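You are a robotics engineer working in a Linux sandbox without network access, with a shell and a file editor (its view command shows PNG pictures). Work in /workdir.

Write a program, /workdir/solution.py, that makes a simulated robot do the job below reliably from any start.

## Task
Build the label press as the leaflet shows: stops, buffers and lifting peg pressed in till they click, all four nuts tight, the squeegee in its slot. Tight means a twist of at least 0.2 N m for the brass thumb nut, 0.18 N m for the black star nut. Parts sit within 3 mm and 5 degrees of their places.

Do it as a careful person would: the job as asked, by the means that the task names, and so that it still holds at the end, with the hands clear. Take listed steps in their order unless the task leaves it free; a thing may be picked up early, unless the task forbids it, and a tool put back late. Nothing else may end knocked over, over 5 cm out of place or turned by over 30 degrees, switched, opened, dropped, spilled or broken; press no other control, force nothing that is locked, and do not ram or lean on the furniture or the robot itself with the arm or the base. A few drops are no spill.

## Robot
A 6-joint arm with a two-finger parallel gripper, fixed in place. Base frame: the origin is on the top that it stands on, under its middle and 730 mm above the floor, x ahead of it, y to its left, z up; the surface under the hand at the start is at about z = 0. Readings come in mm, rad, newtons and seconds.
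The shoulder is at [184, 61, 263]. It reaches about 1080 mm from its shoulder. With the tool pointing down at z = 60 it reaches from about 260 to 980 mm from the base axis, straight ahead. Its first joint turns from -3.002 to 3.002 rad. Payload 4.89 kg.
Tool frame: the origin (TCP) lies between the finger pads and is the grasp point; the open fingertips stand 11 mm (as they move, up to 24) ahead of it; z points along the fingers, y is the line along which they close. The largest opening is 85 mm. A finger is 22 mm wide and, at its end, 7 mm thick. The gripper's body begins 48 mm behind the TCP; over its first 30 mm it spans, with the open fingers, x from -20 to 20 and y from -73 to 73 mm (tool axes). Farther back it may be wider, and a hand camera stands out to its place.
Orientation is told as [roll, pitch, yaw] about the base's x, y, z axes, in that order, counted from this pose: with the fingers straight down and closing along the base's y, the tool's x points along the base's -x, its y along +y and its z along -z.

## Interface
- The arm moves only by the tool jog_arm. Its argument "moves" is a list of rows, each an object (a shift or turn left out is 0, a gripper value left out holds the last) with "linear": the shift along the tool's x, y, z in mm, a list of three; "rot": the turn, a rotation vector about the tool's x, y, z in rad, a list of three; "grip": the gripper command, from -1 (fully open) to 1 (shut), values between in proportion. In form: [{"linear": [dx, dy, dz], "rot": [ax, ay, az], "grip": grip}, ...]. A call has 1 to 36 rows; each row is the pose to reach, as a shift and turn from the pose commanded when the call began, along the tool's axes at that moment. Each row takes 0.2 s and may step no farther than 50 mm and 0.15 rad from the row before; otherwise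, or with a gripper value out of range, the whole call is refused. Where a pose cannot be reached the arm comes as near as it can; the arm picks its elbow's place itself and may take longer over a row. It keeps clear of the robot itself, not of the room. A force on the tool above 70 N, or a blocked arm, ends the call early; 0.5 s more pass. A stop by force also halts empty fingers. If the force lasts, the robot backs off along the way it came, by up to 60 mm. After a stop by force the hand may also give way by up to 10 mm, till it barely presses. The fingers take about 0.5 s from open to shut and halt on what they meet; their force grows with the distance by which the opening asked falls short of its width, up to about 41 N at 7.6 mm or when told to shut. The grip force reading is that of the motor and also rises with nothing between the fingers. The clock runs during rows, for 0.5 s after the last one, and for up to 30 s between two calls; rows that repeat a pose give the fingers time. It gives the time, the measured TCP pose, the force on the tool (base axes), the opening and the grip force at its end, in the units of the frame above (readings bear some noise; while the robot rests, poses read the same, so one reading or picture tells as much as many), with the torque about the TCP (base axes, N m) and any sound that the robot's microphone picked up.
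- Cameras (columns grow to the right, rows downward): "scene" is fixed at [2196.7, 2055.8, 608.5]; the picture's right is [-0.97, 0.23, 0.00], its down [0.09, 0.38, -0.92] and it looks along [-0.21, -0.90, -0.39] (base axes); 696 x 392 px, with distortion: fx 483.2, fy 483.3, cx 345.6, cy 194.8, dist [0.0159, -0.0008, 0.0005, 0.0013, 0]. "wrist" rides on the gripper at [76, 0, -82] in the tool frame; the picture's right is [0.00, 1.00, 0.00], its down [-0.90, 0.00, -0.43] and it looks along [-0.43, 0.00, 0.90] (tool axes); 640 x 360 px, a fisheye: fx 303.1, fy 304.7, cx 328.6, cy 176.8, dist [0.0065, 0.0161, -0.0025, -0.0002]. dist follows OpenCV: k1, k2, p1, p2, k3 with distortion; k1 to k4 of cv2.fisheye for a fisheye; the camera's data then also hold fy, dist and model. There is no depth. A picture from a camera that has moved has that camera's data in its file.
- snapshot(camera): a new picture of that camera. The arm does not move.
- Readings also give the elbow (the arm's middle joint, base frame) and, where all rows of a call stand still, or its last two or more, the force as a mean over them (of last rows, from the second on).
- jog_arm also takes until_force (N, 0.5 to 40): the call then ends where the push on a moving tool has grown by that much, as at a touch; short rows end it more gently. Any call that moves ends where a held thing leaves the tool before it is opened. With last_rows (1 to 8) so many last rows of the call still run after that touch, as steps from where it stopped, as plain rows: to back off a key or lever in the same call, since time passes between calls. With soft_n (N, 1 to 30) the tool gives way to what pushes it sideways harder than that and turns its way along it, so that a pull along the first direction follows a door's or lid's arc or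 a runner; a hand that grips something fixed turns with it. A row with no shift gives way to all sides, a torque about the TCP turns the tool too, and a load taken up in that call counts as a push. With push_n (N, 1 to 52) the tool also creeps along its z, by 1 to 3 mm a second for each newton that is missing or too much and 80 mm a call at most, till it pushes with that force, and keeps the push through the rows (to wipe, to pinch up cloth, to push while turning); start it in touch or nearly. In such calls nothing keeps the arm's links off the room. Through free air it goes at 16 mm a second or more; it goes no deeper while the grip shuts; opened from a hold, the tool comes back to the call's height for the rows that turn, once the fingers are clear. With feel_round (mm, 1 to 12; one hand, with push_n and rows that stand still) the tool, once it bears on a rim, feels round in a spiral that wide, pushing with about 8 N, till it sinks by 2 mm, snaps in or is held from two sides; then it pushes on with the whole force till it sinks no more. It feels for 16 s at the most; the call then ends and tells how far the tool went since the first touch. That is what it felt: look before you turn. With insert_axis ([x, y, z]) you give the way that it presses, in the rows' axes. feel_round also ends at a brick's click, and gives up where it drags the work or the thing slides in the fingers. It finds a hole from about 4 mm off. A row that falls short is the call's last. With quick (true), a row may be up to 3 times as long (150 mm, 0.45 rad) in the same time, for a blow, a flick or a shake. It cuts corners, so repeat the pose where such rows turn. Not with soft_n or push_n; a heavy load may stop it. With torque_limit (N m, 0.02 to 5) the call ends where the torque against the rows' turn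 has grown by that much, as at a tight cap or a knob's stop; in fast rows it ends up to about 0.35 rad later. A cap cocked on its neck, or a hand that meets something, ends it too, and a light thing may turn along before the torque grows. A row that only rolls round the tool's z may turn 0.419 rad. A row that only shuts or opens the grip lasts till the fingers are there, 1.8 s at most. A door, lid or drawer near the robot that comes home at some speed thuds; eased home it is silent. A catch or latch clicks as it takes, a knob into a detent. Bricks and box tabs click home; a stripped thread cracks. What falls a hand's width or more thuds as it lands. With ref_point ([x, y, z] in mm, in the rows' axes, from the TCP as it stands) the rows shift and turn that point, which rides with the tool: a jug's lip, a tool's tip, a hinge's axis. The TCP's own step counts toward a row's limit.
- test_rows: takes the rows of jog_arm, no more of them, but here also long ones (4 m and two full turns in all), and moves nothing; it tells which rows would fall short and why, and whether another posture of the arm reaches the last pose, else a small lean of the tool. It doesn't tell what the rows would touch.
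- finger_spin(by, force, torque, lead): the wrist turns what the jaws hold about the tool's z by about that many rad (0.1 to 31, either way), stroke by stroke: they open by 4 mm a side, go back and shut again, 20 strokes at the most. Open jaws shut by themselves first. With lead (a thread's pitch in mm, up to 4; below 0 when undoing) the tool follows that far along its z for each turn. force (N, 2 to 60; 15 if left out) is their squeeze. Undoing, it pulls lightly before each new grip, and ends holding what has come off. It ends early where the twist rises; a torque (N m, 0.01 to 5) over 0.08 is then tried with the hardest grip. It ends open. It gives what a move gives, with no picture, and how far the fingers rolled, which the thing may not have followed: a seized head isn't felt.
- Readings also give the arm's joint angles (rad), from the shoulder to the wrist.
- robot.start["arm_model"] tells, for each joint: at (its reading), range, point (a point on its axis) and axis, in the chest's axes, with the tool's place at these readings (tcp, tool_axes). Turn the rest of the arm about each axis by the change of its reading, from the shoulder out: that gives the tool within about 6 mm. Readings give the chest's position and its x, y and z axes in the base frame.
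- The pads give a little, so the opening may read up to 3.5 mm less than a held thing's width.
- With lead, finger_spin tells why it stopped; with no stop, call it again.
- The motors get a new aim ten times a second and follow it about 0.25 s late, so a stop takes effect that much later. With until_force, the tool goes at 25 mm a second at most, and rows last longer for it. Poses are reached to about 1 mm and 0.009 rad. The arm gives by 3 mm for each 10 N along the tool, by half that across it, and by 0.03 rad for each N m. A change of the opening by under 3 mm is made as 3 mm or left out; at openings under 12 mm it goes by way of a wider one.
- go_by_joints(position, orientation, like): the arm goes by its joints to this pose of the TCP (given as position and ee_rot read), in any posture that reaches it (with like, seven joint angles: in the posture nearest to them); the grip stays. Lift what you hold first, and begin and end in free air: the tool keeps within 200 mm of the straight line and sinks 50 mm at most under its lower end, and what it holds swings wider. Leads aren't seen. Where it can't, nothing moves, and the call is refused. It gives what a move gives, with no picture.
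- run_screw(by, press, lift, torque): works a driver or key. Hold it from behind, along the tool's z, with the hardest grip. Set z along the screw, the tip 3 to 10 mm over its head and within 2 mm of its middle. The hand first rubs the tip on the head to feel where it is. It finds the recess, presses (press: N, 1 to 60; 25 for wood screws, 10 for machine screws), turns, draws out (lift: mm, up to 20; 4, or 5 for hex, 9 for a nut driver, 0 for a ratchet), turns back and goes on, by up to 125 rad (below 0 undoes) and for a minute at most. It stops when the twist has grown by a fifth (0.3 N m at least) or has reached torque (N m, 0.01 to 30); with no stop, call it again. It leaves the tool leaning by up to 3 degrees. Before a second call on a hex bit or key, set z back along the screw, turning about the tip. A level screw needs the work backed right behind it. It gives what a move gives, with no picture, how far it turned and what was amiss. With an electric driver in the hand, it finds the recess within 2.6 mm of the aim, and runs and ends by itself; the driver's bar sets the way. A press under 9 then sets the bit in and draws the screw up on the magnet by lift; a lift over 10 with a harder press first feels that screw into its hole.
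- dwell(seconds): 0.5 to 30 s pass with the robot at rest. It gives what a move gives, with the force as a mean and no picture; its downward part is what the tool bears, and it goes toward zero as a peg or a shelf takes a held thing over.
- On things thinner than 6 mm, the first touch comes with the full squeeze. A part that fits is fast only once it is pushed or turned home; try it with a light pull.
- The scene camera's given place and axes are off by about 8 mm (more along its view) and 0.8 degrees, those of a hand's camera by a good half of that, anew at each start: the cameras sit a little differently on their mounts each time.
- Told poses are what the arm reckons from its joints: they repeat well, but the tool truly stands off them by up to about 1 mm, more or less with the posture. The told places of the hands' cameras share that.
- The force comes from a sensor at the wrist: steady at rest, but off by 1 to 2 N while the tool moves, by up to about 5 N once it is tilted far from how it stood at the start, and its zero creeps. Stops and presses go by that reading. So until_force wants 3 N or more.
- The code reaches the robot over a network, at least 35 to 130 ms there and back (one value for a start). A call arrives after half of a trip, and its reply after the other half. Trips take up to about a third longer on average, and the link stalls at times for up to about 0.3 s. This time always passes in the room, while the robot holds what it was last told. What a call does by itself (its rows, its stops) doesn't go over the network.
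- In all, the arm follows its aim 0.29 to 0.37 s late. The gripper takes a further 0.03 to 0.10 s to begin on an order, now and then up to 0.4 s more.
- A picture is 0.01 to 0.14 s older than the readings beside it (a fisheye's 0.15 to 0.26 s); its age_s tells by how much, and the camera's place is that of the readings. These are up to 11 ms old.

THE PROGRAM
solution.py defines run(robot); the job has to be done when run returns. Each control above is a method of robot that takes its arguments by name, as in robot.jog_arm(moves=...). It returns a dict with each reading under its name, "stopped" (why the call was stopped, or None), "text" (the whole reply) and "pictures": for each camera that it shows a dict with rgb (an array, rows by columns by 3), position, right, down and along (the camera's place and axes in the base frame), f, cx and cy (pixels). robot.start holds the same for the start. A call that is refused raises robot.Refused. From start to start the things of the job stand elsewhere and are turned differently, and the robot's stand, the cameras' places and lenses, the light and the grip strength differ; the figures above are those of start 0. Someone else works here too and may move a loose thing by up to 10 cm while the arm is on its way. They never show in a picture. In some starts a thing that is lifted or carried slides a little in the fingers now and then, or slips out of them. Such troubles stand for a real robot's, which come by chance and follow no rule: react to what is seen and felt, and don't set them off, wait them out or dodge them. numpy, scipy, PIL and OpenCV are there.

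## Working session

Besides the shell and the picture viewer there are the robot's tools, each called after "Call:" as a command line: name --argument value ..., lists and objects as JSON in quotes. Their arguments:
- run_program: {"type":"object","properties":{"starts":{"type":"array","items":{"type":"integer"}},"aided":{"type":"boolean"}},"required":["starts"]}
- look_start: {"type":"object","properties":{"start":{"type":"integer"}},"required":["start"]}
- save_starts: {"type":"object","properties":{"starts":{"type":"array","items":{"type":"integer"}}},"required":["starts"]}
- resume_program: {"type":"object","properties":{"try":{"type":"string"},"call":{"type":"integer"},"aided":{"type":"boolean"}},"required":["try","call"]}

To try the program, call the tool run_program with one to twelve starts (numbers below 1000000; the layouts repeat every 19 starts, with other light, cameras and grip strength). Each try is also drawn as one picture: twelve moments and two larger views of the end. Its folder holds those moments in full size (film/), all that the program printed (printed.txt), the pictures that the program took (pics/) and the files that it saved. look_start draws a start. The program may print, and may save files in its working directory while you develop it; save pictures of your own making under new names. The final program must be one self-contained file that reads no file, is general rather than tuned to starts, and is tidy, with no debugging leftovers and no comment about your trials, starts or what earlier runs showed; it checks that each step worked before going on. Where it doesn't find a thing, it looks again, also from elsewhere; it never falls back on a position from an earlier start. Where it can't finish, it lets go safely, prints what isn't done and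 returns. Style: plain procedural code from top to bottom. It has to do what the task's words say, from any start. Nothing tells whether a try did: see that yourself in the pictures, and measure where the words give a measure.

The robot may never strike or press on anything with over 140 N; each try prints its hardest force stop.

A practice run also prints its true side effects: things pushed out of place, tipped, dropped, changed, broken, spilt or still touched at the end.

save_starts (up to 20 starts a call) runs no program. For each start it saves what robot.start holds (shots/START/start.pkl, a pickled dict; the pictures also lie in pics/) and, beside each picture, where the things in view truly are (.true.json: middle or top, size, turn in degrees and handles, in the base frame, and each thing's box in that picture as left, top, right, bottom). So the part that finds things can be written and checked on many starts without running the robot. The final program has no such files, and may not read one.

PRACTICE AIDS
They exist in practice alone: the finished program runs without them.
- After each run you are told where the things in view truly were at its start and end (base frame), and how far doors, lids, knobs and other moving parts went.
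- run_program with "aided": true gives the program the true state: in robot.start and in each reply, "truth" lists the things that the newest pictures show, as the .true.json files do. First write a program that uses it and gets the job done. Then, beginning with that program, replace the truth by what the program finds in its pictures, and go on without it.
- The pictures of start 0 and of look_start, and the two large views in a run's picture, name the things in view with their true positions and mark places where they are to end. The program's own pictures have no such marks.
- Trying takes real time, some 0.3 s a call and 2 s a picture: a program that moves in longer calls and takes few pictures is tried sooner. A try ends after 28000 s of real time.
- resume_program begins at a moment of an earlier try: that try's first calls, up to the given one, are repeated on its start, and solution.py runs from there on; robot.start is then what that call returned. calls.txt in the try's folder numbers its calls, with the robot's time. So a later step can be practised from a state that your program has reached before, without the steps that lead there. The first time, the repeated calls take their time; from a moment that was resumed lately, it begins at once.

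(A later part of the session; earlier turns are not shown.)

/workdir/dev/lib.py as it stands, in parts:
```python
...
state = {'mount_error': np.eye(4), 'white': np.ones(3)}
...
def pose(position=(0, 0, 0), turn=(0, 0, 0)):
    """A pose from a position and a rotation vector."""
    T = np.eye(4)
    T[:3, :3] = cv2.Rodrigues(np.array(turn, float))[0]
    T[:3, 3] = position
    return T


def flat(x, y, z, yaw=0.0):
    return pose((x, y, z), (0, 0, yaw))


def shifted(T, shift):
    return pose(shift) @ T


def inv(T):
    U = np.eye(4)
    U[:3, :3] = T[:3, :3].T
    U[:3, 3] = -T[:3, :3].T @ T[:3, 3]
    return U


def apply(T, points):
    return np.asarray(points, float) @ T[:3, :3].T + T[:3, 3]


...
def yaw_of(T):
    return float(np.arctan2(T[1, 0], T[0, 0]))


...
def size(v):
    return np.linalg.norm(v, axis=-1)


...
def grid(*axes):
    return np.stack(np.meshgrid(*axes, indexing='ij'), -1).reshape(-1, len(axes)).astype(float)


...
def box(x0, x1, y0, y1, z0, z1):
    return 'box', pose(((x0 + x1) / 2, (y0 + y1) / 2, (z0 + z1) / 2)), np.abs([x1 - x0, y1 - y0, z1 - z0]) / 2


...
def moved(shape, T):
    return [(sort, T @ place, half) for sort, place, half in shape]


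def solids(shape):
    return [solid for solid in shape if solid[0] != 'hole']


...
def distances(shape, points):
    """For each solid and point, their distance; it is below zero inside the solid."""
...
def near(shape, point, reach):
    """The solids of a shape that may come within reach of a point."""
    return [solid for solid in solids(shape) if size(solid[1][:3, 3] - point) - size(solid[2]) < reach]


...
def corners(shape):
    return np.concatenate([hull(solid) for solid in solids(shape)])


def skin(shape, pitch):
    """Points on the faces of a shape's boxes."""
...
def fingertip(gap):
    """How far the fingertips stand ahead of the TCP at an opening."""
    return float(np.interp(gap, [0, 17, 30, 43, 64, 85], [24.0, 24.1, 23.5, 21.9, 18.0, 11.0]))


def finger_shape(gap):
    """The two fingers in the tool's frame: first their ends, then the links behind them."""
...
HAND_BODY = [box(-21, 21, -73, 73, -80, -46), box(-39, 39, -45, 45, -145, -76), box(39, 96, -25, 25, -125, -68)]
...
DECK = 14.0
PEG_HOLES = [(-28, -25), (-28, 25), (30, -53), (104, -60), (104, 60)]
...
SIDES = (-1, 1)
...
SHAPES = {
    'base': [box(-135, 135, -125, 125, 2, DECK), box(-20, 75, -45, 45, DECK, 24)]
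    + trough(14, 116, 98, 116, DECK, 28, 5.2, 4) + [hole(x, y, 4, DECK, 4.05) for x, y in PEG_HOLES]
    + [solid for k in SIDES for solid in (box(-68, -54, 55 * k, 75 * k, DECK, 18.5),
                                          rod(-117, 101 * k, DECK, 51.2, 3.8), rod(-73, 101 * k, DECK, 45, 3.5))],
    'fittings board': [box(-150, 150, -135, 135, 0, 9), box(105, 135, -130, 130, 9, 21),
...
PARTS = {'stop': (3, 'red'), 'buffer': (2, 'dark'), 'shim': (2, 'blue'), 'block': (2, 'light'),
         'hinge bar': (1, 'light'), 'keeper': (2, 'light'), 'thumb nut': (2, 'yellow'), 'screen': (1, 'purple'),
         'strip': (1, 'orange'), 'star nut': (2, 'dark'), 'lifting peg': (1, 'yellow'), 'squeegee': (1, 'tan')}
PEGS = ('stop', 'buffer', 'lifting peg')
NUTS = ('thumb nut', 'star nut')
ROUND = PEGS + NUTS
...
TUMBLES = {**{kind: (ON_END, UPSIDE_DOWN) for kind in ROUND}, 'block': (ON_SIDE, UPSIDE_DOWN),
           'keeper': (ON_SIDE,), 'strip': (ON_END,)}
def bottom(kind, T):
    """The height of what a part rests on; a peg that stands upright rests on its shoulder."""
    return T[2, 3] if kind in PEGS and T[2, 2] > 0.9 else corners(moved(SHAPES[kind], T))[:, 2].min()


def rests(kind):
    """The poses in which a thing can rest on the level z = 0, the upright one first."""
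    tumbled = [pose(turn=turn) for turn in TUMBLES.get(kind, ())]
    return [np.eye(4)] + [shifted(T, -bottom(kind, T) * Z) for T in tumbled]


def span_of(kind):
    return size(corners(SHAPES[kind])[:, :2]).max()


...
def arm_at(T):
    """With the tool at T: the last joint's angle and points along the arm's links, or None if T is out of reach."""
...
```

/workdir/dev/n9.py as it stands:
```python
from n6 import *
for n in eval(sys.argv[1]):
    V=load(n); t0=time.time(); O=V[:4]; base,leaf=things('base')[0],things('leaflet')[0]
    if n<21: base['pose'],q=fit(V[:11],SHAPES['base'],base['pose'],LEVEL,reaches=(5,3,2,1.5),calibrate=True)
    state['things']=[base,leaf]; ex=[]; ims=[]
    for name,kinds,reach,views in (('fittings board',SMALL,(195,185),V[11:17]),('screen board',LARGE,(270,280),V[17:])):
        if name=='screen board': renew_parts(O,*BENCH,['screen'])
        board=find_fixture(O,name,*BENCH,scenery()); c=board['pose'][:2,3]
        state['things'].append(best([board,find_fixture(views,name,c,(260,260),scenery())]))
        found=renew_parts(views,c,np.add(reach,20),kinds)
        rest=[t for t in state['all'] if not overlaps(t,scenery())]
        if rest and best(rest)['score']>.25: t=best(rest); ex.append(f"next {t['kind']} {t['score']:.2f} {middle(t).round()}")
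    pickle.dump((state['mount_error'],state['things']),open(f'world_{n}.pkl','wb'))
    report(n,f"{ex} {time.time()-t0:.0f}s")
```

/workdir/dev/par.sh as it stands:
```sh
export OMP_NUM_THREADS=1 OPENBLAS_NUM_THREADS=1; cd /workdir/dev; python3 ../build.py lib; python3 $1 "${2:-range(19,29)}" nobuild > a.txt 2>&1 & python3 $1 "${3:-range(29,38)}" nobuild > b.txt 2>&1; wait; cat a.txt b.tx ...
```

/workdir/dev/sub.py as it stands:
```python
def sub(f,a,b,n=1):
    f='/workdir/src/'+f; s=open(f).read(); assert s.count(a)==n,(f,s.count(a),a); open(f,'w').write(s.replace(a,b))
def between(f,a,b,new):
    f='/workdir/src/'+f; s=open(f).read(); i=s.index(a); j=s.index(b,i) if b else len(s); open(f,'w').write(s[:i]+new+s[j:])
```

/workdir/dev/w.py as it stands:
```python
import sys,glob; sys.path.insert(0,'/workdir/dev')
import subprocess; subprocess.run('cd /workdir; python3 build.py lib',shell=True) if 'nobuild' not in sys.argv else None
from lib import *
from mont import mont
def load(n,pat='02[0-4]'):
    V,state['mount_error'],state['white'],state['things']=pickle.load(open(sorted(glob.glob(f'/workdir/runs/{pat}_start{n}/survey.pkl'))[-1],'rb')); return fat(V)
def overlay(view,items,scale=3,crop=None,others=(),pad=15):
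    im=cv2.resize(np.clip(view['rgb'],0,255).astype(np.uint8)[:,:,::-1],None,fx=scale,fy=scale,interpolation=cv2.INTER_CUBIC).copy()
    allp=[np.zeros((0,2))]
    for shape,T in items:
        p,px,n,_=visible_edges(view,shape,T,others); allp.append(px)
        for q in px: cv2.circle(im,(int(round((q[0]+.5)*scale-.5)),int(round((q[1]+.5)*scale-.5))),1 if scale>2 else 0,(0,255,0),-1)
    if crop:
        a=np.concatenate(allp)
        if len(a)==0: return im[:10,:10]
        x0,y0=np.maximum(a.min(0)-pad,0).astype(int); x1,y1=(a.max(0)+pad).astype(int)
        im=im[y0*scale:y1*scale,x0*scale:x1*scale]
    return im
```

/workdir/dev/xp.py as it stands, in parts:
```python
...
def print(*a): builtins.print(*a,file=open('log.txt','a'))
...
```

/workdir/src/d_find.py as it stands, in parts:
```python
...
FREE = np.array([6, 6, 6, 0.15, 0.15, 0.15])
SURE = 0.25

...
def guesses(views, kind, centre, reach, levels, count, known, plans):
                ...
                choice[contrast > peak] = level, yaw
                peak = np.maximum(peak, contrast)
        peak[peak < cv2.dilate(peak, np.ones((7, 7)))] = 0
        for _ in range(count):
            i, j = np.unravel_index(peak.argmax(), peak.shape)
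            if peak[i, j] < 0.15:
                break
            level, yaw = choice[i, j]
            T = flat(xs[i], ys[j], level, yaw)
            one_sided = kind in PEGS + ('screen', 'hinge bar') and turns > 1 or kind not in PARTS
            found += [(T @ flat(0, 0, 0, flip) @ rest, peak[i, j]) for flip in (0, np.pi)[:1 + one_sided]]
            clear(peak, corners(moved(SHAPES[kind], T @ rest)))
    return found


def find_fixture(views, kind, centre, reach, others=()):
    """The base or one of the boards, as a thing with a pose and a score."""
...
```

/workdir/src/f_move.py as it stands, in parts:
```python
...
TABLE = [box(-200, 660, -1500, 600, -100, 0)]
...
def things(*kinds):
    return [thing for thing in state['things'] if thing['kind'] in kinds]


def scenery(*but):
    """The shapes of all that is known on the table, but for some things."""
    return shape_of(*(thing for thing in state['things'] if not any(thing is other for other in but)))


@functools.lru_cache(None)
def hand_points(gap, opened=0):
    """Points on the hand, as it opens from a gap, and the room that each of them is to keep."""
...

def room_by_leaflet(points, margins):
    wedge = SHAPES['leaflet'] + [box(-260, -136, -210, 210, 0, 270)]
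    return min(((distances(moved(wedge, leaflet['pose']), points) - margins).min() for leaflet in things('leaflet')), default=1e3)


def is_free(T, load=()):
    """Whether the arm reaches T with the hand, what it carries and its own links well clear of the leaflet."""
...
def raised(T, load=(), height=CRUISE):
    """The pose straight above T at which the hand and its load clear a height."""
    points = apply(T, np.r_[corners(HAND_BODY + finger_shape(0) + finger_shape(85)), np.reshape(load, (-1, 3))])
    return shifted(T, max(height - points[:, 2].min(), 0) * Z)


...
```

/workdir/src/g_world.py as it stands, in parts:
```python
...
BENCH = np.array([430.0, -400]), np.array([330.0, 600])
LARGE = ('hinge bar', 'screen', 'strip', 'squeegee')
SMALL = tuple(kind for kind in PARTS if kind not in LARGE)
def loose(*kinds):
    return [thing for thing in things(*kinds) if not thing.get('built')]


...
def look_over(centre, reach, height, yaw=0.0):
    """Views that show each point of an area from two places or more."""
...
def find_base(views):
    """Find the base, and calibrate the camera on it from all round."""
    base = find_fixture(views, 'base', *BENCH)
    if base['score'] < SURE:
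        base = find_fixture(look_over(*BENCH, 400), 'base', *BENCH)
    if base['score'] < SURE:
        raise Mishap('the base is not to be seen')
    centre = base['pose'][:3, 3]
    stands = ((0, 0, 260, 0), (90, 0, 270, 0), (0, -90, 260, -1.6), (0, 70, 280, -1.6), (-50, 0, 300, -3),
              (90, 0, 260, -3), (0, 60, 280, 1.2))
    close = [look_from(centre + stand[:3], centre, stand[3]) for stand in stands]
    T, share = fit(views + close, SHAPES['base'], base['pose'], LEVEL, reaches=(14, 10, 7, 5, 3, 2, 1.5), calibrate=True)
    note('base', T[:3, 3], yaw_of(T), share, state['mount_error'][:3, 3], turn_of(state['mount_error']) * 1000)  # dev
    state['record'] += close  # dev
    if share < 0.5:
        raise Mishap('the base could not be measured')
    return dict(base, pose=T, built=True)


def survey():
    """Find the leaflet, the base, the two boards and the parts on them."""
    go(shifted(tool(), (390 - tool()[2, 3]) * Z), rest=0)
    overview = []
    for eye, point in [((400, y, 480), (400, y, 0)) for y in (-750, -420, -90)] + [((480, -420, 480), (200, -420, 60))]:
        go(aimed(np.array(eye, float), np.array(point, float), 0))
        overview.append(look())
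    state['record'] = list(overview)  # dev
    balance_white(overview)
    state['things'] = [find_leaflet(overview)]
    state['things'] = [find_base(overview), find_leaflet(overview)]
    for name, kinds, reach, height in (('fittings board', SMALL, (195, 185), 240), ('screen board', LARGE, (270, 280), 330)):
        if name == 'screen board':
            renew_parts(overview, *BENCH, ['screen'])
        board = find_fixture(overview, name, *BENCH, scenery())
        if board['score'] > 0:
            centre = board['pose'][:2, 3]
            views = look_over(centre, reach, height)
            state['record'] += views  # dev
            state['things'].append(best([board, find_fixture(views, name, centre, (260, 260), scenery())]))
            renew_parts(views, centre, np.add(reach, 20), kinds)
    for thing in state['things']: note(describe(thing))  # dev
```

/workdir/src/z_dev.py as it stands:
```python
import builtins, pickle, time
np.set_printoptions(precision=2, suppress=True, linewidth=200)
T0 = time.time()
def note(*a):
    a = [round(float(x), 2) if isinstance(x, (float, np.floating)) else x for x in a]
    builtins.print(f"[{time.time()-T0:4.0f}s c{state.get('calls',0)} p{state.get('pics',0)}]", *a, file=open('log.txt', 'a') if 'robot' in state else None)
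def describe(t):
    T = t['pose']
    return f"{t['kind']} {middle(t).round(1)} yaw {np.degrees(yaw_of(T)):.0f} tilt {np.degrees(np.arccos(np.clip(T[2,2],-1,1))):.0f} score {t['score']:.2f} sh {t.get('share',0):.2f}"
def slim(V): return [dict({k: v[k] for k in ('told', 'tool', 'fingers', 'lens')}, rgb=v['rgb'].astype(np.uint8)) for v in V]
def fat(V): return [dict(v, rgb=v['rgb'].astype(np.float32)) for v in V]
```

```bash
cd /workdir/dev; python3 - <<'E'
from sub import *
between('d_find.py',"            T = flat(xs[i], ys[j], level, yaw)","    return found\n",'''            T = flat(xs[i], ys[j], level, yaw) @ rest
            points = corners(moved(SHAPES[kind], T))
            pivot = points.min(0) + points.max(0)
            one_sided = kind in PEGS + ('screen', 'hinge bar') and turns > 1 or kind not in PARTS
            found += [(U, peak[i, j]) for U in (T, flat(*pivot[:2], 0, np.pi) @ T)[:1 + one_sided]]
            clear(peak, points)
''')
sub('g_world.py',"(270, 280), 330)","(270, 280), 270)")
sub('d_find.py',"SURE = 0.25","SURE = 0.32")
sub('g_world.py',"""    if base['score'] < SURE:
        base = find_fixture(look_over(*BENCH, 400), 'base', *BENCH)
    if base['score'] < SURE:""","""    if base['score'] < 0.2:
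        base = find_fixture(look_over(*BENCH, 400), 'base', *BENCH)
    if base['score'] < 0.2:""")
E
cat > ../src/h_plan.py <<'E'
from g_world import *
# ---------------------------------------------------------------- choosing a grip

OPENING = 7
MAP_CORNER, MAP_SIZE = np.array([0, -1200]), np.array([900, 1600])
PLATE = box(-33, 33, -13, 13, 0, 1)

# Where the fingers may take hold of each part: a solid, and the axis along which they close on it.
HANDLES = {
    **{kind: [(SHAPES[kind][0], Y)] for kind in ROUND + ('squeegee',)},
    'shim': [(SHAPES['shim'][0], axis) for axis in (X, Y)],
    'keeper': [(SHAPES['keeper'][0], axis) for axis in (X, Y, Z)],
    'block': [(box(-33, 33, -13, 13, 0, 14.8), axis) for axis in (X, Y)],
    'hinge bar': [(box(-9.7, 9.7, -85, 85, 8, 19.7), X)],
    'screen': list(zip(SHAPES['screen'][1:5], (Y, Y, X, X))),
    'strip': [(SHAPES['strip'][0], axis) for axis in (X, Z)],
}


def symmetries(kind):
    """The turns that leave a part as it was."""
    if kind in ROUND:
        return [flat(0, 0, 0, k * np.pi / 12) for k in range(24)]
    axes = (Z, X, Y) if kind in ('shim', 'keeper', 'strip') else (Z,) if kind in ('block', 'squeegee') else ()
    return [np.eye(4)] + [pose(turn=np.pi * axis) for axis in axes]


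@functools.lru_cache(None)
def hand_points(width):
    """Points on the fingers' ends, on their links and on the hand's body, as the hand opens from a grip."""
    fingers = moved(finger_shape(width + OPENING), pose((0, 0, fingertip(width) - fingertip(width + OPENING))))
    ends = [(sort, place @ pose(-np.sign(place[1, 3]) * Y), half + Y) for sort, place, half in fingers[:2]]
    return skin(ends, 3.7), skin(fingers[2:], 8), skin(HAND_BODY, 15)


@functools.lru_cache(None)
def grips(kind):
    """The ways to grip a part: the tool's poses in its frame, the widths between the pads, and what each costs."""
    found = []
    for (sort, place, half), across in HANDLES[kind]:
        width, (a, b) = 2 * half @ across, [axis for axis in (X, Y, Z) if axis @ across == 0]
        face = apply(place, grid(*(np.arange(0.5 - h, h) if h and (sort == 'box' or i == 2) else [0]
                                   for i, h in enumerate(half * (1 - across)))))
        ideal = min(2 * half @ b, 2 * half @ a if sort == 'box' else 10, 15) * (20 if sort == 'box' else 1)
        slides = (2, 4, 6, 8) if sort == 'rod' else (6, 13, 22, 35, 48, 60)
        hand = np.concatenate(hand_points(width))
        for angle, slide in grid(np.arange(24) * np.pi / 12, np.r_[0, slides, np.negative(slides)]):
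            along = np.cos(angle) * b + np.sin(angle) * a
            side = np.cross(across, along)
            under = face[np.abs((face - place[:3, 3]) @ side - slide) < 10]
            for depth in (4, 5.5, 7, 8.5, 10, 12, 14, 16) if len(under) else ():
                tip = (under @ along).min() - 0.5 + depth
                touch = under[under @ along < tip]
                G = np.eye(4)
                G[:3, :3] = np.c_[side, across, along]
                G[:3, 3] = place[:3, 3] + slide * side + (tip - fingertip(width) - place[:3, 3] @ along) * along
                if len(touch) < 0.4 * ideal or distances(SHAPES[kind], apply(G, hand)).min() < 1.2:
                    continue
                off_centre = (touch.mean(0) - G[:3, 3]) @ side
                cost = 9 * max(1 - len(touch) / ideal, 0) ** 2 + 0.02 * off_centre ** 2 + 0.04 * size(touch.mean(0)[:2])
                found += [(G @ flat(0, 0, 0, flip), width, cost + 0.01 * width) for flip in (0, np.pi)]
    return tuple(np.array(column) for column in zip(*found))


def height_maps(shape):
    """For each of some distances, a map of the highest surface within that distance of each point of the bench."""
    top = np.zeros(MAP_SIZE, np.float32)
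    for points in sorted(map(hull, solids(shape)), key=lambda points: points[:, 2].max()):
        outline = cv2.convexHull(np.int32(16 * (points[:, :2] - MAP_CORNER)[:, ::-1]))
        cv2.fillConvexPoly(top, outline, points[:, 2].max(), shift=4)
    return {r: cv2.dilate(top, cv2.getStructuringElement(cv2.MORPH_ELLIPSE, (2 * r + 1,) * 2)) for r in (0, 1, 2, 4, 9)}


def sunk(poses, points, *maps):
    """For each map and pose, how far the lowest of the points is under the map's surface."""
    p = np.float32(points) @ np.float32(poses[:, :3, :3]).transpose(0, 2, 1) + np.float32(poses[:, None, :3, 3])
    cells = np.clip(np.int32(p[..., :2] - MAP_CORNER + 0.5), 0, MAP_SIZE - 1)
    return [(top[cells[..., 0], cells[..., 1]] - p[..., 2]).max(1) for top in maps]


def crowding(poses, widths, maps, allowance):
    """What it costs to put the hand at each pose, and by how much it has to stay higher, within an allowance."""
    lean, slant = np.arccos(np.clip(-poses[:, 2, 2], -1, 1)), np.arcsin(np.clip(np.abs(poses[:, 2, 1]), 0, 1))
    cost, lift = np.where((lean < 1.15) & (slant < 0.7), 1.5 * lean ** 2 + 4 * slant ** 2, np.inf), np.zeros(len(poses))
    for width in np.unique(widths):
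        chosen = np.flatnonzero(np.isfinite(cost) & (widths == width))
        ends, links, body = hand_points(width)
        tight, close, clear = sunk(poses[chosen], ends[ends[:, 2] > fingertip(width) - 25], maps[1], maps[2], maps[4])
        links_tight, links_clear = sunk(poses[chosen], np.r_[links, ends[::5] * (1, 1, 0.2)], maps[4], maps[9])
        need = np.max([tight + 0.9, links_tight + 1.5, sunk(poses[chosen], body, maps[9])[0] + 4, 0 * tight], 0)
        cost[chosen] += np.where(need > allowance, np.inf, 0.4 * need + 1.5 * (close > need) + 0.6 * (clear > need)
                                 + 0.5 * (links_clear > need) + 0.4 * np.maximum(tight + 2 - need, 0))
        lift[chosen] = need
    return cost, lift


def awkwardness(T, shape, roll=0.0):
    """What it costs the arm to hold the tool at T, with its last joint near an angle."""
    arm = arm_at(T)
    if arm is None:
        return np.inf
    room = min(room_by_leaflet(arm[1], 42), room_by_leaflet(apply(T, skin(HAND_BODY + finger_shape(50)[:2], 30)), 6))
    if room < 1 or distances(shape + TABLE, arm[1][-3:].reshape(-1, 3) if False else arm[1]).min() < 46 or not is_free(raised(T)):
        return np.inf
    return 0.06 * (arm[0] - roll) ** 2 + 0.15 * max(20 - room, 0)


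def plan_move(part, goal, allowance=0.0, to_spin=False):
    """The best grip with which to take a part and put it at a goal, or None; it may be let go above the goal by
    an allowance. A nut that is to be spun has to be held along the tool's axis."""
    kind, shape = part['kind'], [solid for solid in scenery(part, *things('leaflet'))]
    maps, (G, widths, own) = height_maps(shape), grips(kind)
    if to_spin:
        own = np.where((G[:, 2, 2] < -0.999) & (size(G[:, :2, 3]) < 0.1), own, np.inf)
    turns = np.array(symmetries(kind))
    level = flat(0, 0, 0, np.arctan2(part['pose'][2, 1], part['pose'][2, 0]))
    sides = [part['pose'] @ (level @ turns if kind in ROUND else turns[:1]), goal @ turns]
    costs, lifts, poses = [], [], []
    for places, slack in zip(sides, (0, allowance)):
        usable = np.isfinite(own + sum(cost.min(0) for cost in costs))
        poses.append(places[:, None] @ G)
        costs.append(np.full(poses[-1].shape[:2], np.inf))
        lifts.append(np.zeros(poses[-1].shape[:2]))
        for k in range(len(places)):
            costs[-1][k, usable], lifts[-1][k, usable] = crowding(poses[-1][k, usable], widths[usable], maps, slack)
    checked, shape = set(), near(shape, part['pose'][:3, 3], 400) + near(shape, goal[:3, 3], 400)
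    while True:
        total = own + costs[0].min(0) + 1.3 * costs[1].min(0)
        j = total.argmin()
        if not np.isfinite(total[j]):
            return None
        choice = [(side, costs[side][:, j].argmin(), j) for side in (0, 1)]
        if checked.issuperset(choice):
            (_, i, _), (_, k, _) = choice
            return {'spin': inv(part['pose']) @ sides[0][i], 'grip': G[j], 'width': widths[j], 'turn': turns[k],
                    'lift': lifts[1][k, j], 'cost': total[j]}
        for side, k, _ in set(choice) - checked:
            alike = (G[:, :3, :3] == G[j, :3, :3]).all((1, 2)) & (size(G[:, :3, 3] - G[j, :3, 3]) < 6)
            alike = [n for n in np.flatnonzero(alike) if (side, k, n) not in checked]
            T = shifted(poses[side][k, j], lifts[side][k, j] * Z)
            costs[side][k, alike] += awkwardness(T, shape, -0.3 if to_spin and side else 0)
            checked.update((side, k, n) for n in alike)


def plan_parking(part, goal, allowance, to_spin):
    """Where to put a part down, and by which grip, so that it can then be taken to its goal; or None."""
    kind, span = part['kind'], span_of(part['kind'])
    top = height_maps(scenery(part, *things('leaflet')))[0][::4, ::4]

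    def highest(field, reach):
        return cv2.dilate(field, cv2.getStructuringElement(cv2.MORPH_ELLIPSE, (2 * int(reach / 4) + 1,) * 2))

    spots = grid(*map(range, top.shape)) * 4 + MAP_CORNER
    is_flat = (highest(top, span + 12) + highest(-top, span + 12) == 0) & (top > 5) & (top < 26)
    cost = sum(highest(top, span + reach) - top for reach in (25, 45, 80)).ravel() + 0.25 * np.abs(spots[:, 0] - 480)
    cost = np.where(is_flat.ravel(), cost + 0.02 * size(spots - part['pose'][:2, 3]), np.inf)
    if not np.isfinite(cost.min()):
        return None
    spot = np.r_[spots[cost.argmin()], top.ravel()[cost.argmin()]]
    ways = rests(kind)[kind in PEGS:]
    if kind in ('keeper', 'strip'):  # Let go at this slant, a part that stood on its edge falls flat.
        slants = [pose(turn=k * 0.62 * np.array(TUMBLES[kind][0])) for k in SIDES]
        ways += [shifted(T, -bottom(kind, T) * Z) for T in slants]
    ways.sort(key=lambda T: -T[2, 2])
    for look_ahead in (True, False):
        for rest in ways:
            if not look_ahead and rest[2, 2] < abs(part['pose'][2, 2]) * np.sign(part['pose'][2, 2]) + 0.3:
                continue
            for yaw in (1.6, -1.6, 3.1, 0, 2.4, -2.4, 0.8, -0.8):
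                place = flat(*spot, yaw) @ rest
                plan = plan_move(part, place, 1.5)
                if plan and (not look_ahead or plan_from(part, place, goal, allowance, to_spin)):
                    return place, plan
    return None


def plan_from(part, place, *arguments):
    """Plan a move as if the part were at another place."""
    was, part['pose'] = part['pose'], place
    plan = plan_move(part, *arguments)
    part['pose'] = was
    return plan
E
python3 - <<'E'
from sub import *
between('f_move.py',"@functools.lru_cache(None)\ndef hand_points","def room_by_leaflet","")
sub('h_plan.py',"arm[1][-3:].reshape(-1, 3) if False else arm[1]","arm[1]")
sub('h_plan.py',"PLATE = box(-33, 33, -13, 13, 0, 1)\n","")
sub('h_plan.py',"[solid for solid in scenery(part, *things('leaflet'))]","scenery(part, *things('leaflet'))")
sub('h_plan.py',"abs(part['pose'][2, 2]) * np.sign(part['pose'][2, 2]) + 0.3","part['pose'][2, 2] + 0.3")
E
cat > ../src/i_job.py <<'E'
from h_plan import *
# ---------------------------------------------------------------- the job

# The steps in the leaflet's order: the part, the thing that it goes on, and its place on that thing.
STEPS = (
    [('stop', 'base', (x, y, DECK)) for x, y in PEG_HOLES[:3]]
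    + [('buffer', 'base', (x, y, DECK)) for x, y in PEG_HOLES[3:]]
    + [('shim', 'base', (-95, 101 * k, DECK)) for k in SIDES]
    + [('block', 'base', (-95, 101 * k, 19)) for k in SIDES]
    + [('hinge bar', 'base', (-95, 0, 18.7))]
    + [('keeper', 'base', (-95, 101 * k, 33.8)) for k in SIDES]
    + [('thumb nut', 'base', (-117, 101 * k, 41.8)) for k in SIDES]
    + [('screen', 'hinge bar', (115, 0, 8)), ('strip', 'hinge bar', (31, 0, 26))]
    + [('star nut', 'hinge bar', (31, 45 * k, 34)) for k in SIDES]
    + [('lifting peg', 'screen', (84, 0, 18)), ('squeegee', 'base', (65, 107, DECK))]
)

# For each part: how high over its place it first meets the press, and from how high it may be left to slide home.
ENTRY = {'stop': (8.7, 4.5), 'buffer': (8.7, 4.5), 'lifting peg': (9.5, 5), 'shim': (37.2, 3), 'block': (32.2, 2),
         'hinge bar': (15, 0), 'keeper': (17.4, 2), 'thumb nut': (9.4, 0), 'screen': (35.3, 0), 'strip': (17.3, 1),
         'star nut': (9.4, 0), 'squeegee': (14, 0)}
E
cat > p1.py <<'E'
from w import *
def brief(p,part,goal):
    A=part['pose']@p['spin']@p['grip']; B=goal@p['turn']@p['grip']; L=lambda T:round(np.degrees(np.arccos(np.clip(-T[2,2],-1,1))))
    return f"{p['cost']:.1f}"+(f" L{L(A)}/{L(B)}" if L(A)+L(B)>4 else '')+(f" up{p['lift']:.1f}" if p['lift']>0.05 else '')+(f" w{p['width']:.0f}" if p['width']>60 else '')
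for n in eval(sys.argv[1]):
    state['mount_error'],state['things']=pickle.load(open(f'world_{n}.pkl','rb')); out=[]; t0=time.time()
    for kind,host,place in STEPS:
        H=[t for t in things(host) if t.get('built')]
        goal=things('base')[0]['pose']@pose({'base':(0,0,0),'hinge bar':(-95,0,18.7),'screen':(20,0,26.7)}[host])@pose(place)
        if not loose(kind): out.append(f'no {kind}'); state['things'].append({'kind':kind,'pose':goal,'built':True}); continue
        part=max(loose(kind),key=lambda t:t['pose'][2,2]+t['score']); args=(goal,ENTRY[kind][1],kind in NUTS); t1=time.time()
        p=plan_move(part,*args); s=kind[:4]+' '
        if not p:
            pk=plan_parking(part,*args)
            if pk:
                s+='PARK('+brief(pk[1],part,pk[0])+') '; part['pose']=pk[0]
                if kind=='strip' and pk[0][2,2]<.9: part['pose']=flat(*pk[0][:2,3],9,yaw_of(pk[0]))
                p=plan_move(part,*args)
        out.append(s+(brief(p,part,goal) if p else 'FAIL')+(f' [{time.time()-t1:.0f}s]' if time.time()-t1>6 else '')); part['pose']=goal; part['built']=True
    print(n,', '.join(out),f'{time.time()-t0:.0f}s',flush=True)
E
bash par.sh n9.py | grep -E "MISS|d[0-9][0-9]" | cut -c1-200; time bash par.sh p1.py "[19,20]" "[21,22]"
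```

```text
25 MISS squeegee ['next squeegee 0.26 [ 310. -652.   44.]'] 25s
26 strip sc0.62 sh0.77 d1.5 a10 | squeegee sc0.34 sh0.53 d15.3 a0 [] 24s
19 stop FAIL [16s], stop FAIL [15s], stop PARK(0.3) 8.1 L60/30 up2.2, buff 0.2, buff FAIL [9s], shim 1.3, shim 1.2, bloc 2.8 L15/15 w66, bloc 1.8 L15/15, hing 0.6, keep 2.1 w66, keep 2.1 w66, thum 0.3, thum 0.3, scre 3.5, stri 2.9, star 0.3, star 0.3, lift FAIL [10s], sque 0.3 62s
20 stop 1.9, stop FAIL [16s], stop 4.4 L30/60, buff 0.2, buff PARK(0.2) 4.5 L30/60 up0.8, shim 1.3, shim 2.4, bloc 2.7 L15/15, bloc 1.2, hing 0.4, keep 2.1 w66, keep 2.4 w66, thum 0.3, thum 1.7, scre 3.3, stri 1.1 L8/0, star 0.3, star 0.3, lift 3.6 L33/60, sque 0.4 26s
21 stop FAIL [10s], stop FAIL [10s], stop PARK(2.4) 7.6 L60/30 up2.2, buff 0.2, buff 4.7 L30/60 up1.0, shim 1.2, shim 1.3, bloc 0.6, bloc 1.6, hing 0.9, keep 2.1 w66, keep 2.0 w66, thum 0.3, thum 0.3, scre 3.6, stri 1.1, star FAIL [39s], star 0.3, lift 0.2, sque 0.4 74s
22 stop 2.6, stop 2.6, stop FAIL [11s], buff 0.2, buff 0.2, shim 1.2, shim 1.2, bloc 2.8 L15/15 w66, bloc 1.2, hing 0.5, keep 2.1 w66, keep 2.1 w66, thum 0.3, thum 0.3, scre 3.7, stri 1.0 L5/0, star 0.3, star 0.3, lift 0.2, sque 0.3 22s
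real	1m36.416s
user	2m57.938s
sys	0m5.696s
```

```bash
cd /workdir; ls; wc -l src/*.py; cat build.py; cat src/a_geo.py src/b_kinds.py
```

```text
build.py
dev
pics
runs
shots
solution.py
src
start0
  171 src/a_geo.py
   93 src/b_kinds.py
  167 src/c_eye.py
  241 src/d_find.py
   99 src/e_arm.py
   74 src/f_move.py
   82 src/g_world.py
  181 src/h_plan.py
   21 src/i_job.py
   11 src/z_dev.py
 1140 total
"""python3 build.py [final] [tail.py]: joins src/*.py into solution.py"""
import glob,re,sys
final='final' in sys.argv; out=[]
for f in sorted(glob.glob('/workdir/src/[a-y]_*.py'))+([] if final else ['/workdir/src/z_dev.py'])+[a for a in sys.argv[1:] if a.endswith('.py')]:
    L=[l for l in open(f).read().rstrip('\n').split('\n') if not re.match(r'from [a-z]_\w+ import \*',l) and not (final and l.endswith('# dev'))]
    out.append('\n'.join(L))
text='\n\n\n'.join(out)+'\n'
open('/workdir/dev/lib.py' if 'lib' in sys.argv else '/workdir/solution.py','w').write(text)
"""Build the label press with one arm, guided by the wrist camera and the force sensor.

Lengths are in mm, angles in rad, poses are 4 x 4 matrices in the robot's base frame. Things are found by their
colour and outline, measured by fitting their edges, and gripped in a way that leaves the hand and the arm clear
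both where a part is taken and where it goes.
"""
import functools

import cv2
import numpy as np
from scipy.spatial.transform import Rotation

X, Y, Z = np.eye(3)
state = {'mount_error': np.eye(4), 'white': np.ones(3)}


# ---------------------------------------------------------------- poses

def pose(position=(0, 0, 0), turn=(0, 0, 0)):
    """A pose from a position and a rotation vector."""
    T = np.eye(4)
    T[:3, :3] = cv2.Rodrigues(np.array(turn, float))[0]
    T[:3, 3] = position
    return T


def flat(x, y, z, yaw=0.0):
    return pose((x, y, z), (0, 0, yaw))


def shifted(T, shift):
    return pose(shift) @ T


def inv(T):
    U = np.eye(4)
    U[:3, :3] = T[:3, :3].T
    U[:3, 3] = -T[:3, :3].T @ T[:3, 3]
    return U


def apply(T, points):
    return np.asarray(points, float) @ T[:3, :3].T + T[:3, 3]


def turn_of(T):
    return Rotation.from_matrix(T[:3, :3]).as_rotvec()


def yaw_of(T):
    return float(np.arctan2(T[1, 0], T[0, 0]))


def wrap(angle):
    return (angle + np.pi) % (2 * np.pi) - np.pi


def size(v):
    return np.linalg.norm(v, axis=-1)


def unit(v):
    return v / (size(v)[..., None] + 1e-12)


def swing(a, b):
    """The shortest turn that takes the direction a to the direction b."""
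    axis = np.cross(a, b)
    return unit(axis) * np.arctan2(size(axis), a @ b)


def grid(*axes):
    return np.stack(np.meshgrid(*axes, indexing='ij'), -1).reshape(-1, len(axes)).astype(float)


# ---------------------------------------------------------------- shapes: lists of (sort, pose, half sizes)

def box(x0, x1, y0, y1, z0, z1):
    return 'box', pose(((x0 + x1) / 2, (y0 + y1) / 2, (z0 + z1) / 2)), np.abs([x1 - x0, y1 - y0, z1 - z0]) / 2


def rod(x, y, z0, z1, radius, sort='rod'):
    return sort, pose((x, y, (z0 + z1) / 2)), np.array([radius, radius, (z1 - z0) / 2])


def hole(x, y, z0, z1, radius):
    return rod(x, y, z0, z1, radius, 'hole')


def moved(shape, T):
    return [(sort, T @ place, half) for sort, place, half in shape]


def solids(shape):
    return [solid for solid in shape if solid[0] != 'hole']


def unpack(shape):
    sorts, places, halves = zip(*shape)
    places = np.array(places)
    return np.array(sorts) != 'box', places[:, None, :3, 3], places[:, :3, :3], np.array(halves)[:, None]


def distances(shape, points):
    """For each solid and point, their distance; it is below zero inside the solid."""
    if not solids(shape):
        return np.full((1, len(points)), 1e3)
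    is_round, middles, axes, halves = unpack(solids(shape))
    p = np.abs((points - middles) @ axes)
    p[is_round, :, 0] = np.hypot(p[is_round, :, 0], p[is_round, :, 1])
    p[is_round, :, 1] = 0
    p -= halves
    return size(np.maximum(p, 0)) + np.minimum(p.max(-1), 0)


def near(shape, point, reach):
    """The solids of a shape that may come within reach of a point."""
    return [solid for solid in solids(shape) if size(solid[1][:3, 3] - point) - size(solid[2]) < reach]


def blocked(shape, points, eye, grow=0.0):
    """For each solid and point, whether the solid lies between the point and the eye."""
    is_round, middles, axes, halves = unpack(shape)
    start, step = (points - middles) @ axes, (eye - points) @ axes + 1e-9
    a, b = (-halves - grow - start) / step, (halves + grow - start) / step
    enter, leave = np.minimum(a, b).max(-1), np.maximum(a, b).min(-1)
    p, q = start[is_round, :, :2], step[is_round, :, :2]
    qq, pq = (q * q).sum(-1), (p * q).sum(-1)
    root = np.sqrt(np.maximum(pq * pq - qq * ((p * p).sum(-1) - (halves[is_round, :, 0] + grow) ** 2), 0))
    enter[is_round] = np.maximum(enter[is_round], (-pq - root) / qq)
    leave[is_round] = np.minimum(leave[is_round], (-pq + root) / qq)
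    return (enter < leave) & (leave > 0) & (enter < 1)


def hull(solid):
    """The corners of a box, or points round the two rims of a rod."""
    sort, place, half = solid
    if sort == 'box':
        return apply(place, grid((-1, 1), (-1, 1), (-1, 1)) * half)
    angle, end = grid(np.arange(16) * np.pi / 8, (-1, 1)).T
    return apply(place, np.c_[np.cos(angle), np.sin(angle), end] * half)


def corners(shape):
    return np.concatenate([hull(solid) for solid in solids(shape)])


def skin(shape, pitch):
    """Points on the faces of a shape's boxes."""
    points = []
    for _, place, half in shape:
        cloud = grid(*(np.linspace(-1, 1, int(np.ceil(2 * h / pitch)) + 1) for h in half))
        points.append(apply(place, cloud[np.abs(cloud).max(1) == 1] * half))
    return np.concatenate(points)


def fingertip(gap):
    """How far the fingertips stand ahead of the TCP at an opening."""
    return float(np.interp(gap, [0, 17, 30, 43, 64, 85], [24.0, 24.1, 23.5, 21.9, 18.0, 11.0]))


def finger_shape(gap):
    """The two fingers in the tool's frame: first their ends, then the links behind them."""
    tip, h = fingertip(gap), gap / 2
    links = ((11, h, h + 7.5, 40, 0), (9, h + 4, h + 14, 60, 18), (14, h + 2, h + 27, 65, 34),
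             (19, h - 8, h + 32, 70, 44))
    return [box(-half, half, side * inner, side * outer, tip - back, tip - front)
            for half, inner, outer, back, front in links for side in (-1, 1)]


HAND_BODY = [box(-21, 21, -73, 73, -80, -46), box(-39, 39, -45, 45, -145, -76), box(39, 96, -25, 25, -125, -68)]
from a_geo import *
# ---------------------------------------------------------------- the things of the job

DECK = 14.0
PEG_HOLES = [(-28, -25), (-28, 25), (30, -53), (104, -60), (104, 60)]
RACK_HOLES = [(120, 44 * k - 110) for k in range(6)]
SIDES = (-1, 1)
LEAFLET_LEAN = pose(turn=(0, -0.465, 0))


def plate(thickness):
    return [box(-33, 33, -13, 13, 0, thickness)] + [hole(22 * k, 0, 0, thickness, 4.6) for k in SIDES]


def nut(radius, bore):
    return [rod(0, 0, 6, 16, radius), rod(0, 0, 0, 6, 7), hole(0, 0, 0, 16, bore)]


def trough(x0, x1, y0, y1, z0, z1, wall, end):
    return [box(x0, x1, y0, y0 + wall, z0, z1), box(x0, x1, y1 - wall, y1, z0, z1),
            box(x0, x0 + end, y0 + wall, y1 - wall, z0, z1), box(x1 - end, x1, y0 + wall, y1 - wall, z0, z1)]


SHAPES = {
    'base': [box(-135, 135, -125, 125, 2, DECK), box(-20, 75, -45, 45, DECK, 24)]
    + trough(14, 116, 98, 116, DECK, 28, 5.2, 4) + [hole(x, y, 4, DECK, 4.05) for x, y in PEG_HOLES]
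    + [solid for k in SIDES for solid in (box(-68, -54, 55 * k, 75 * k, DECK, 18.5),
                                          rod(-117, 101 * k, DECK, 51.2, 3.8), rod(-73, 101 * k, DECK, 45, 3.5))],
    'fittings board': [box(-150, 150, -135, 135, 0, 9), box(105, 135, -130, 130, 9, 21),
                       box(-51, -43, -115, 115, 9, 17), box(-7, 1, -115, 115, 9, 17)]
    + [hole(x, y, 9, 21, 4.6) for x, y in RACK_HOLES],
    'screen board': [box(-170, 170, -135, 135, 0, 9)] + trough(-131, -29, 96, 114, 9, 23, 5.2, 4)
    + [box(134, 166, 56 * k, 64 * k, 9, 17) for k in SIDES],
    'leaflet': moved([box(-3, 0, -210, 210, 0, 304)], LEAFLET_LEAN),
    'stop': [rod(0, 0, 0, 11, 7), rod(0, 0, -8.7, 0, 3.6)],
    'buffer': [rod(0, 0, 0, 12.7, 9), rod(0, 0, -8.7, 0, 3.7)],
    'lifting peg': [rod(0, 0, 12.5, 23.7, 11), rod(0, 0, 0, 12.5, 7.6), rod(0, 0, -9.5, 0, 3.8)],
    'shim': plate(5),
    'keeper': plate(8),
    'block': [box(4.5 * k, 33 * k, -13, 13, 0, 14.8) for k in SIDES] + [box(-4.5, 4.5, -13, 13, 0, 6)]
    + [hole(22 * k, 0, 0, 14.8, 4.6) for k in SIDES],
    'hinge bar': [box(-9.7, 9.7, -85, 85, 0, 19.7), box(9.7, 45, -85, 85, 0, 8)] + [rod(31, 45 * k, 8, 43.3, 3) for k in SIDES]
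    + moved([rod(0, 10.3, -110.5, -85, 3.6), rod(0, 10.3, 85, 110.5, 3.6)], pose(turn=(np.pi / 2, 0, 0))),
    'thumb nut': nut(12.7, 4.1),
    'star nut': nut(12.6, 3.1),
    'screen': [box(-73, 73, -63, 63, 0, 1)] + trough(-95, 95, -85, 85, 0, 18, 22, 22)
    + [hole(-84, 45 * k, 0, 18, 3.6) for k in SIDES] + [hole(84, 0, 0, 18, 4.1)],
    'strip': [box(-10, 10, -75, 75, 0, 8)] + [hole(0, 45 * k, 0, 8, 3.55) for k in SIDES],
    'squeegee': [box(-44.4, 44.4, -7.7, 7.7, 18.5, 57.4), box(-45, 45, -2.6, 2.6, 0, 18.5)],
}

# How many there are of each part, and its colour.
PARTS = {'stop': (3, 'red'), 'buffer': (2, 'dark'), 'shim': (2, 'blue'), 'block': (2, 'light'),
         'hinge bar': (1, 'light'), 'keeper': (2, 'light'), 'thumb nut': (2, 'yellow'), 'screen': (1, 'purple'),
         'strip': (1, 'orange'), 'star nut': (2, 'dark'), 'lifting peg': (1, 'yellow'), 'squeegee': (1, 'tan')}
PEGS = ('stop', 'buffer', 'lifting peg')
NUTS = ('thumb nut', 'star nut')
ROUND = PEGS + NUTS

# The things that show their colour only in part: the colour, where it shows, and what covers it.
MARKS = {'base': ('green', SHAPES['base'][:1], SHAPES['base'][1:6]),
         'fittings board': ('brown', SHAPES['fittings board'][:1], []),
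         'screen board': ('brown', SHAPES['screen board'][:1], []),
         'screen': ('purple', SHAPES['screen'][:1], []),
         'squeegee': ('tan', SHAPES['squeegee'][:1], [])}

# The turns that take a part from upright to the other ways in which it can come to rest.
ON_END, ON_SIDE, UPSIDE_DOWN = (0, np.pi / 2, 0), (np.pi / 2, 0, 0), (np.pi, 0, 0)
TUMBLES = {**{kind: (ON_END, UPSIDE_DOWN) for kind in ROUND}, 'block': (ON_SIDE, UPSIDE_DOWN),
           'keeper': (ON_SIDE,), 'strip': (ON_END,)}


def bottom(kind, T):
    """The height of what a part rests on; a peg that stands upright rests on its shoulder."""
    return T[2, 3] if kind in PEGS and T[2, 2] > 0.9 else corners(moved(SHAPES[kind], T))[:, 2].min()


def rests(kind):
    """The poses in which a thing can rest on the level z = 0, the upright one first."""
    tumbled = [pose(turn=turn) for turn in TUMBLES.get(kind, ())]
    return [np.eye(4)] + [shifted(T, -bottom(kind, T) * Z) for T in tumbled]


def span_of(kind):
    return size(corners(SHAPES[kind])[:, :2]).max()


def middle(thing):
    return apply(thing['pose'], SHAPES[thing['kind']][0][1][:3, 3] * Z)


def shape_of(*things):
    return [solid for thing in things for solid in moved(SHAPES[thing['kind']], thing['pose'])]
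```

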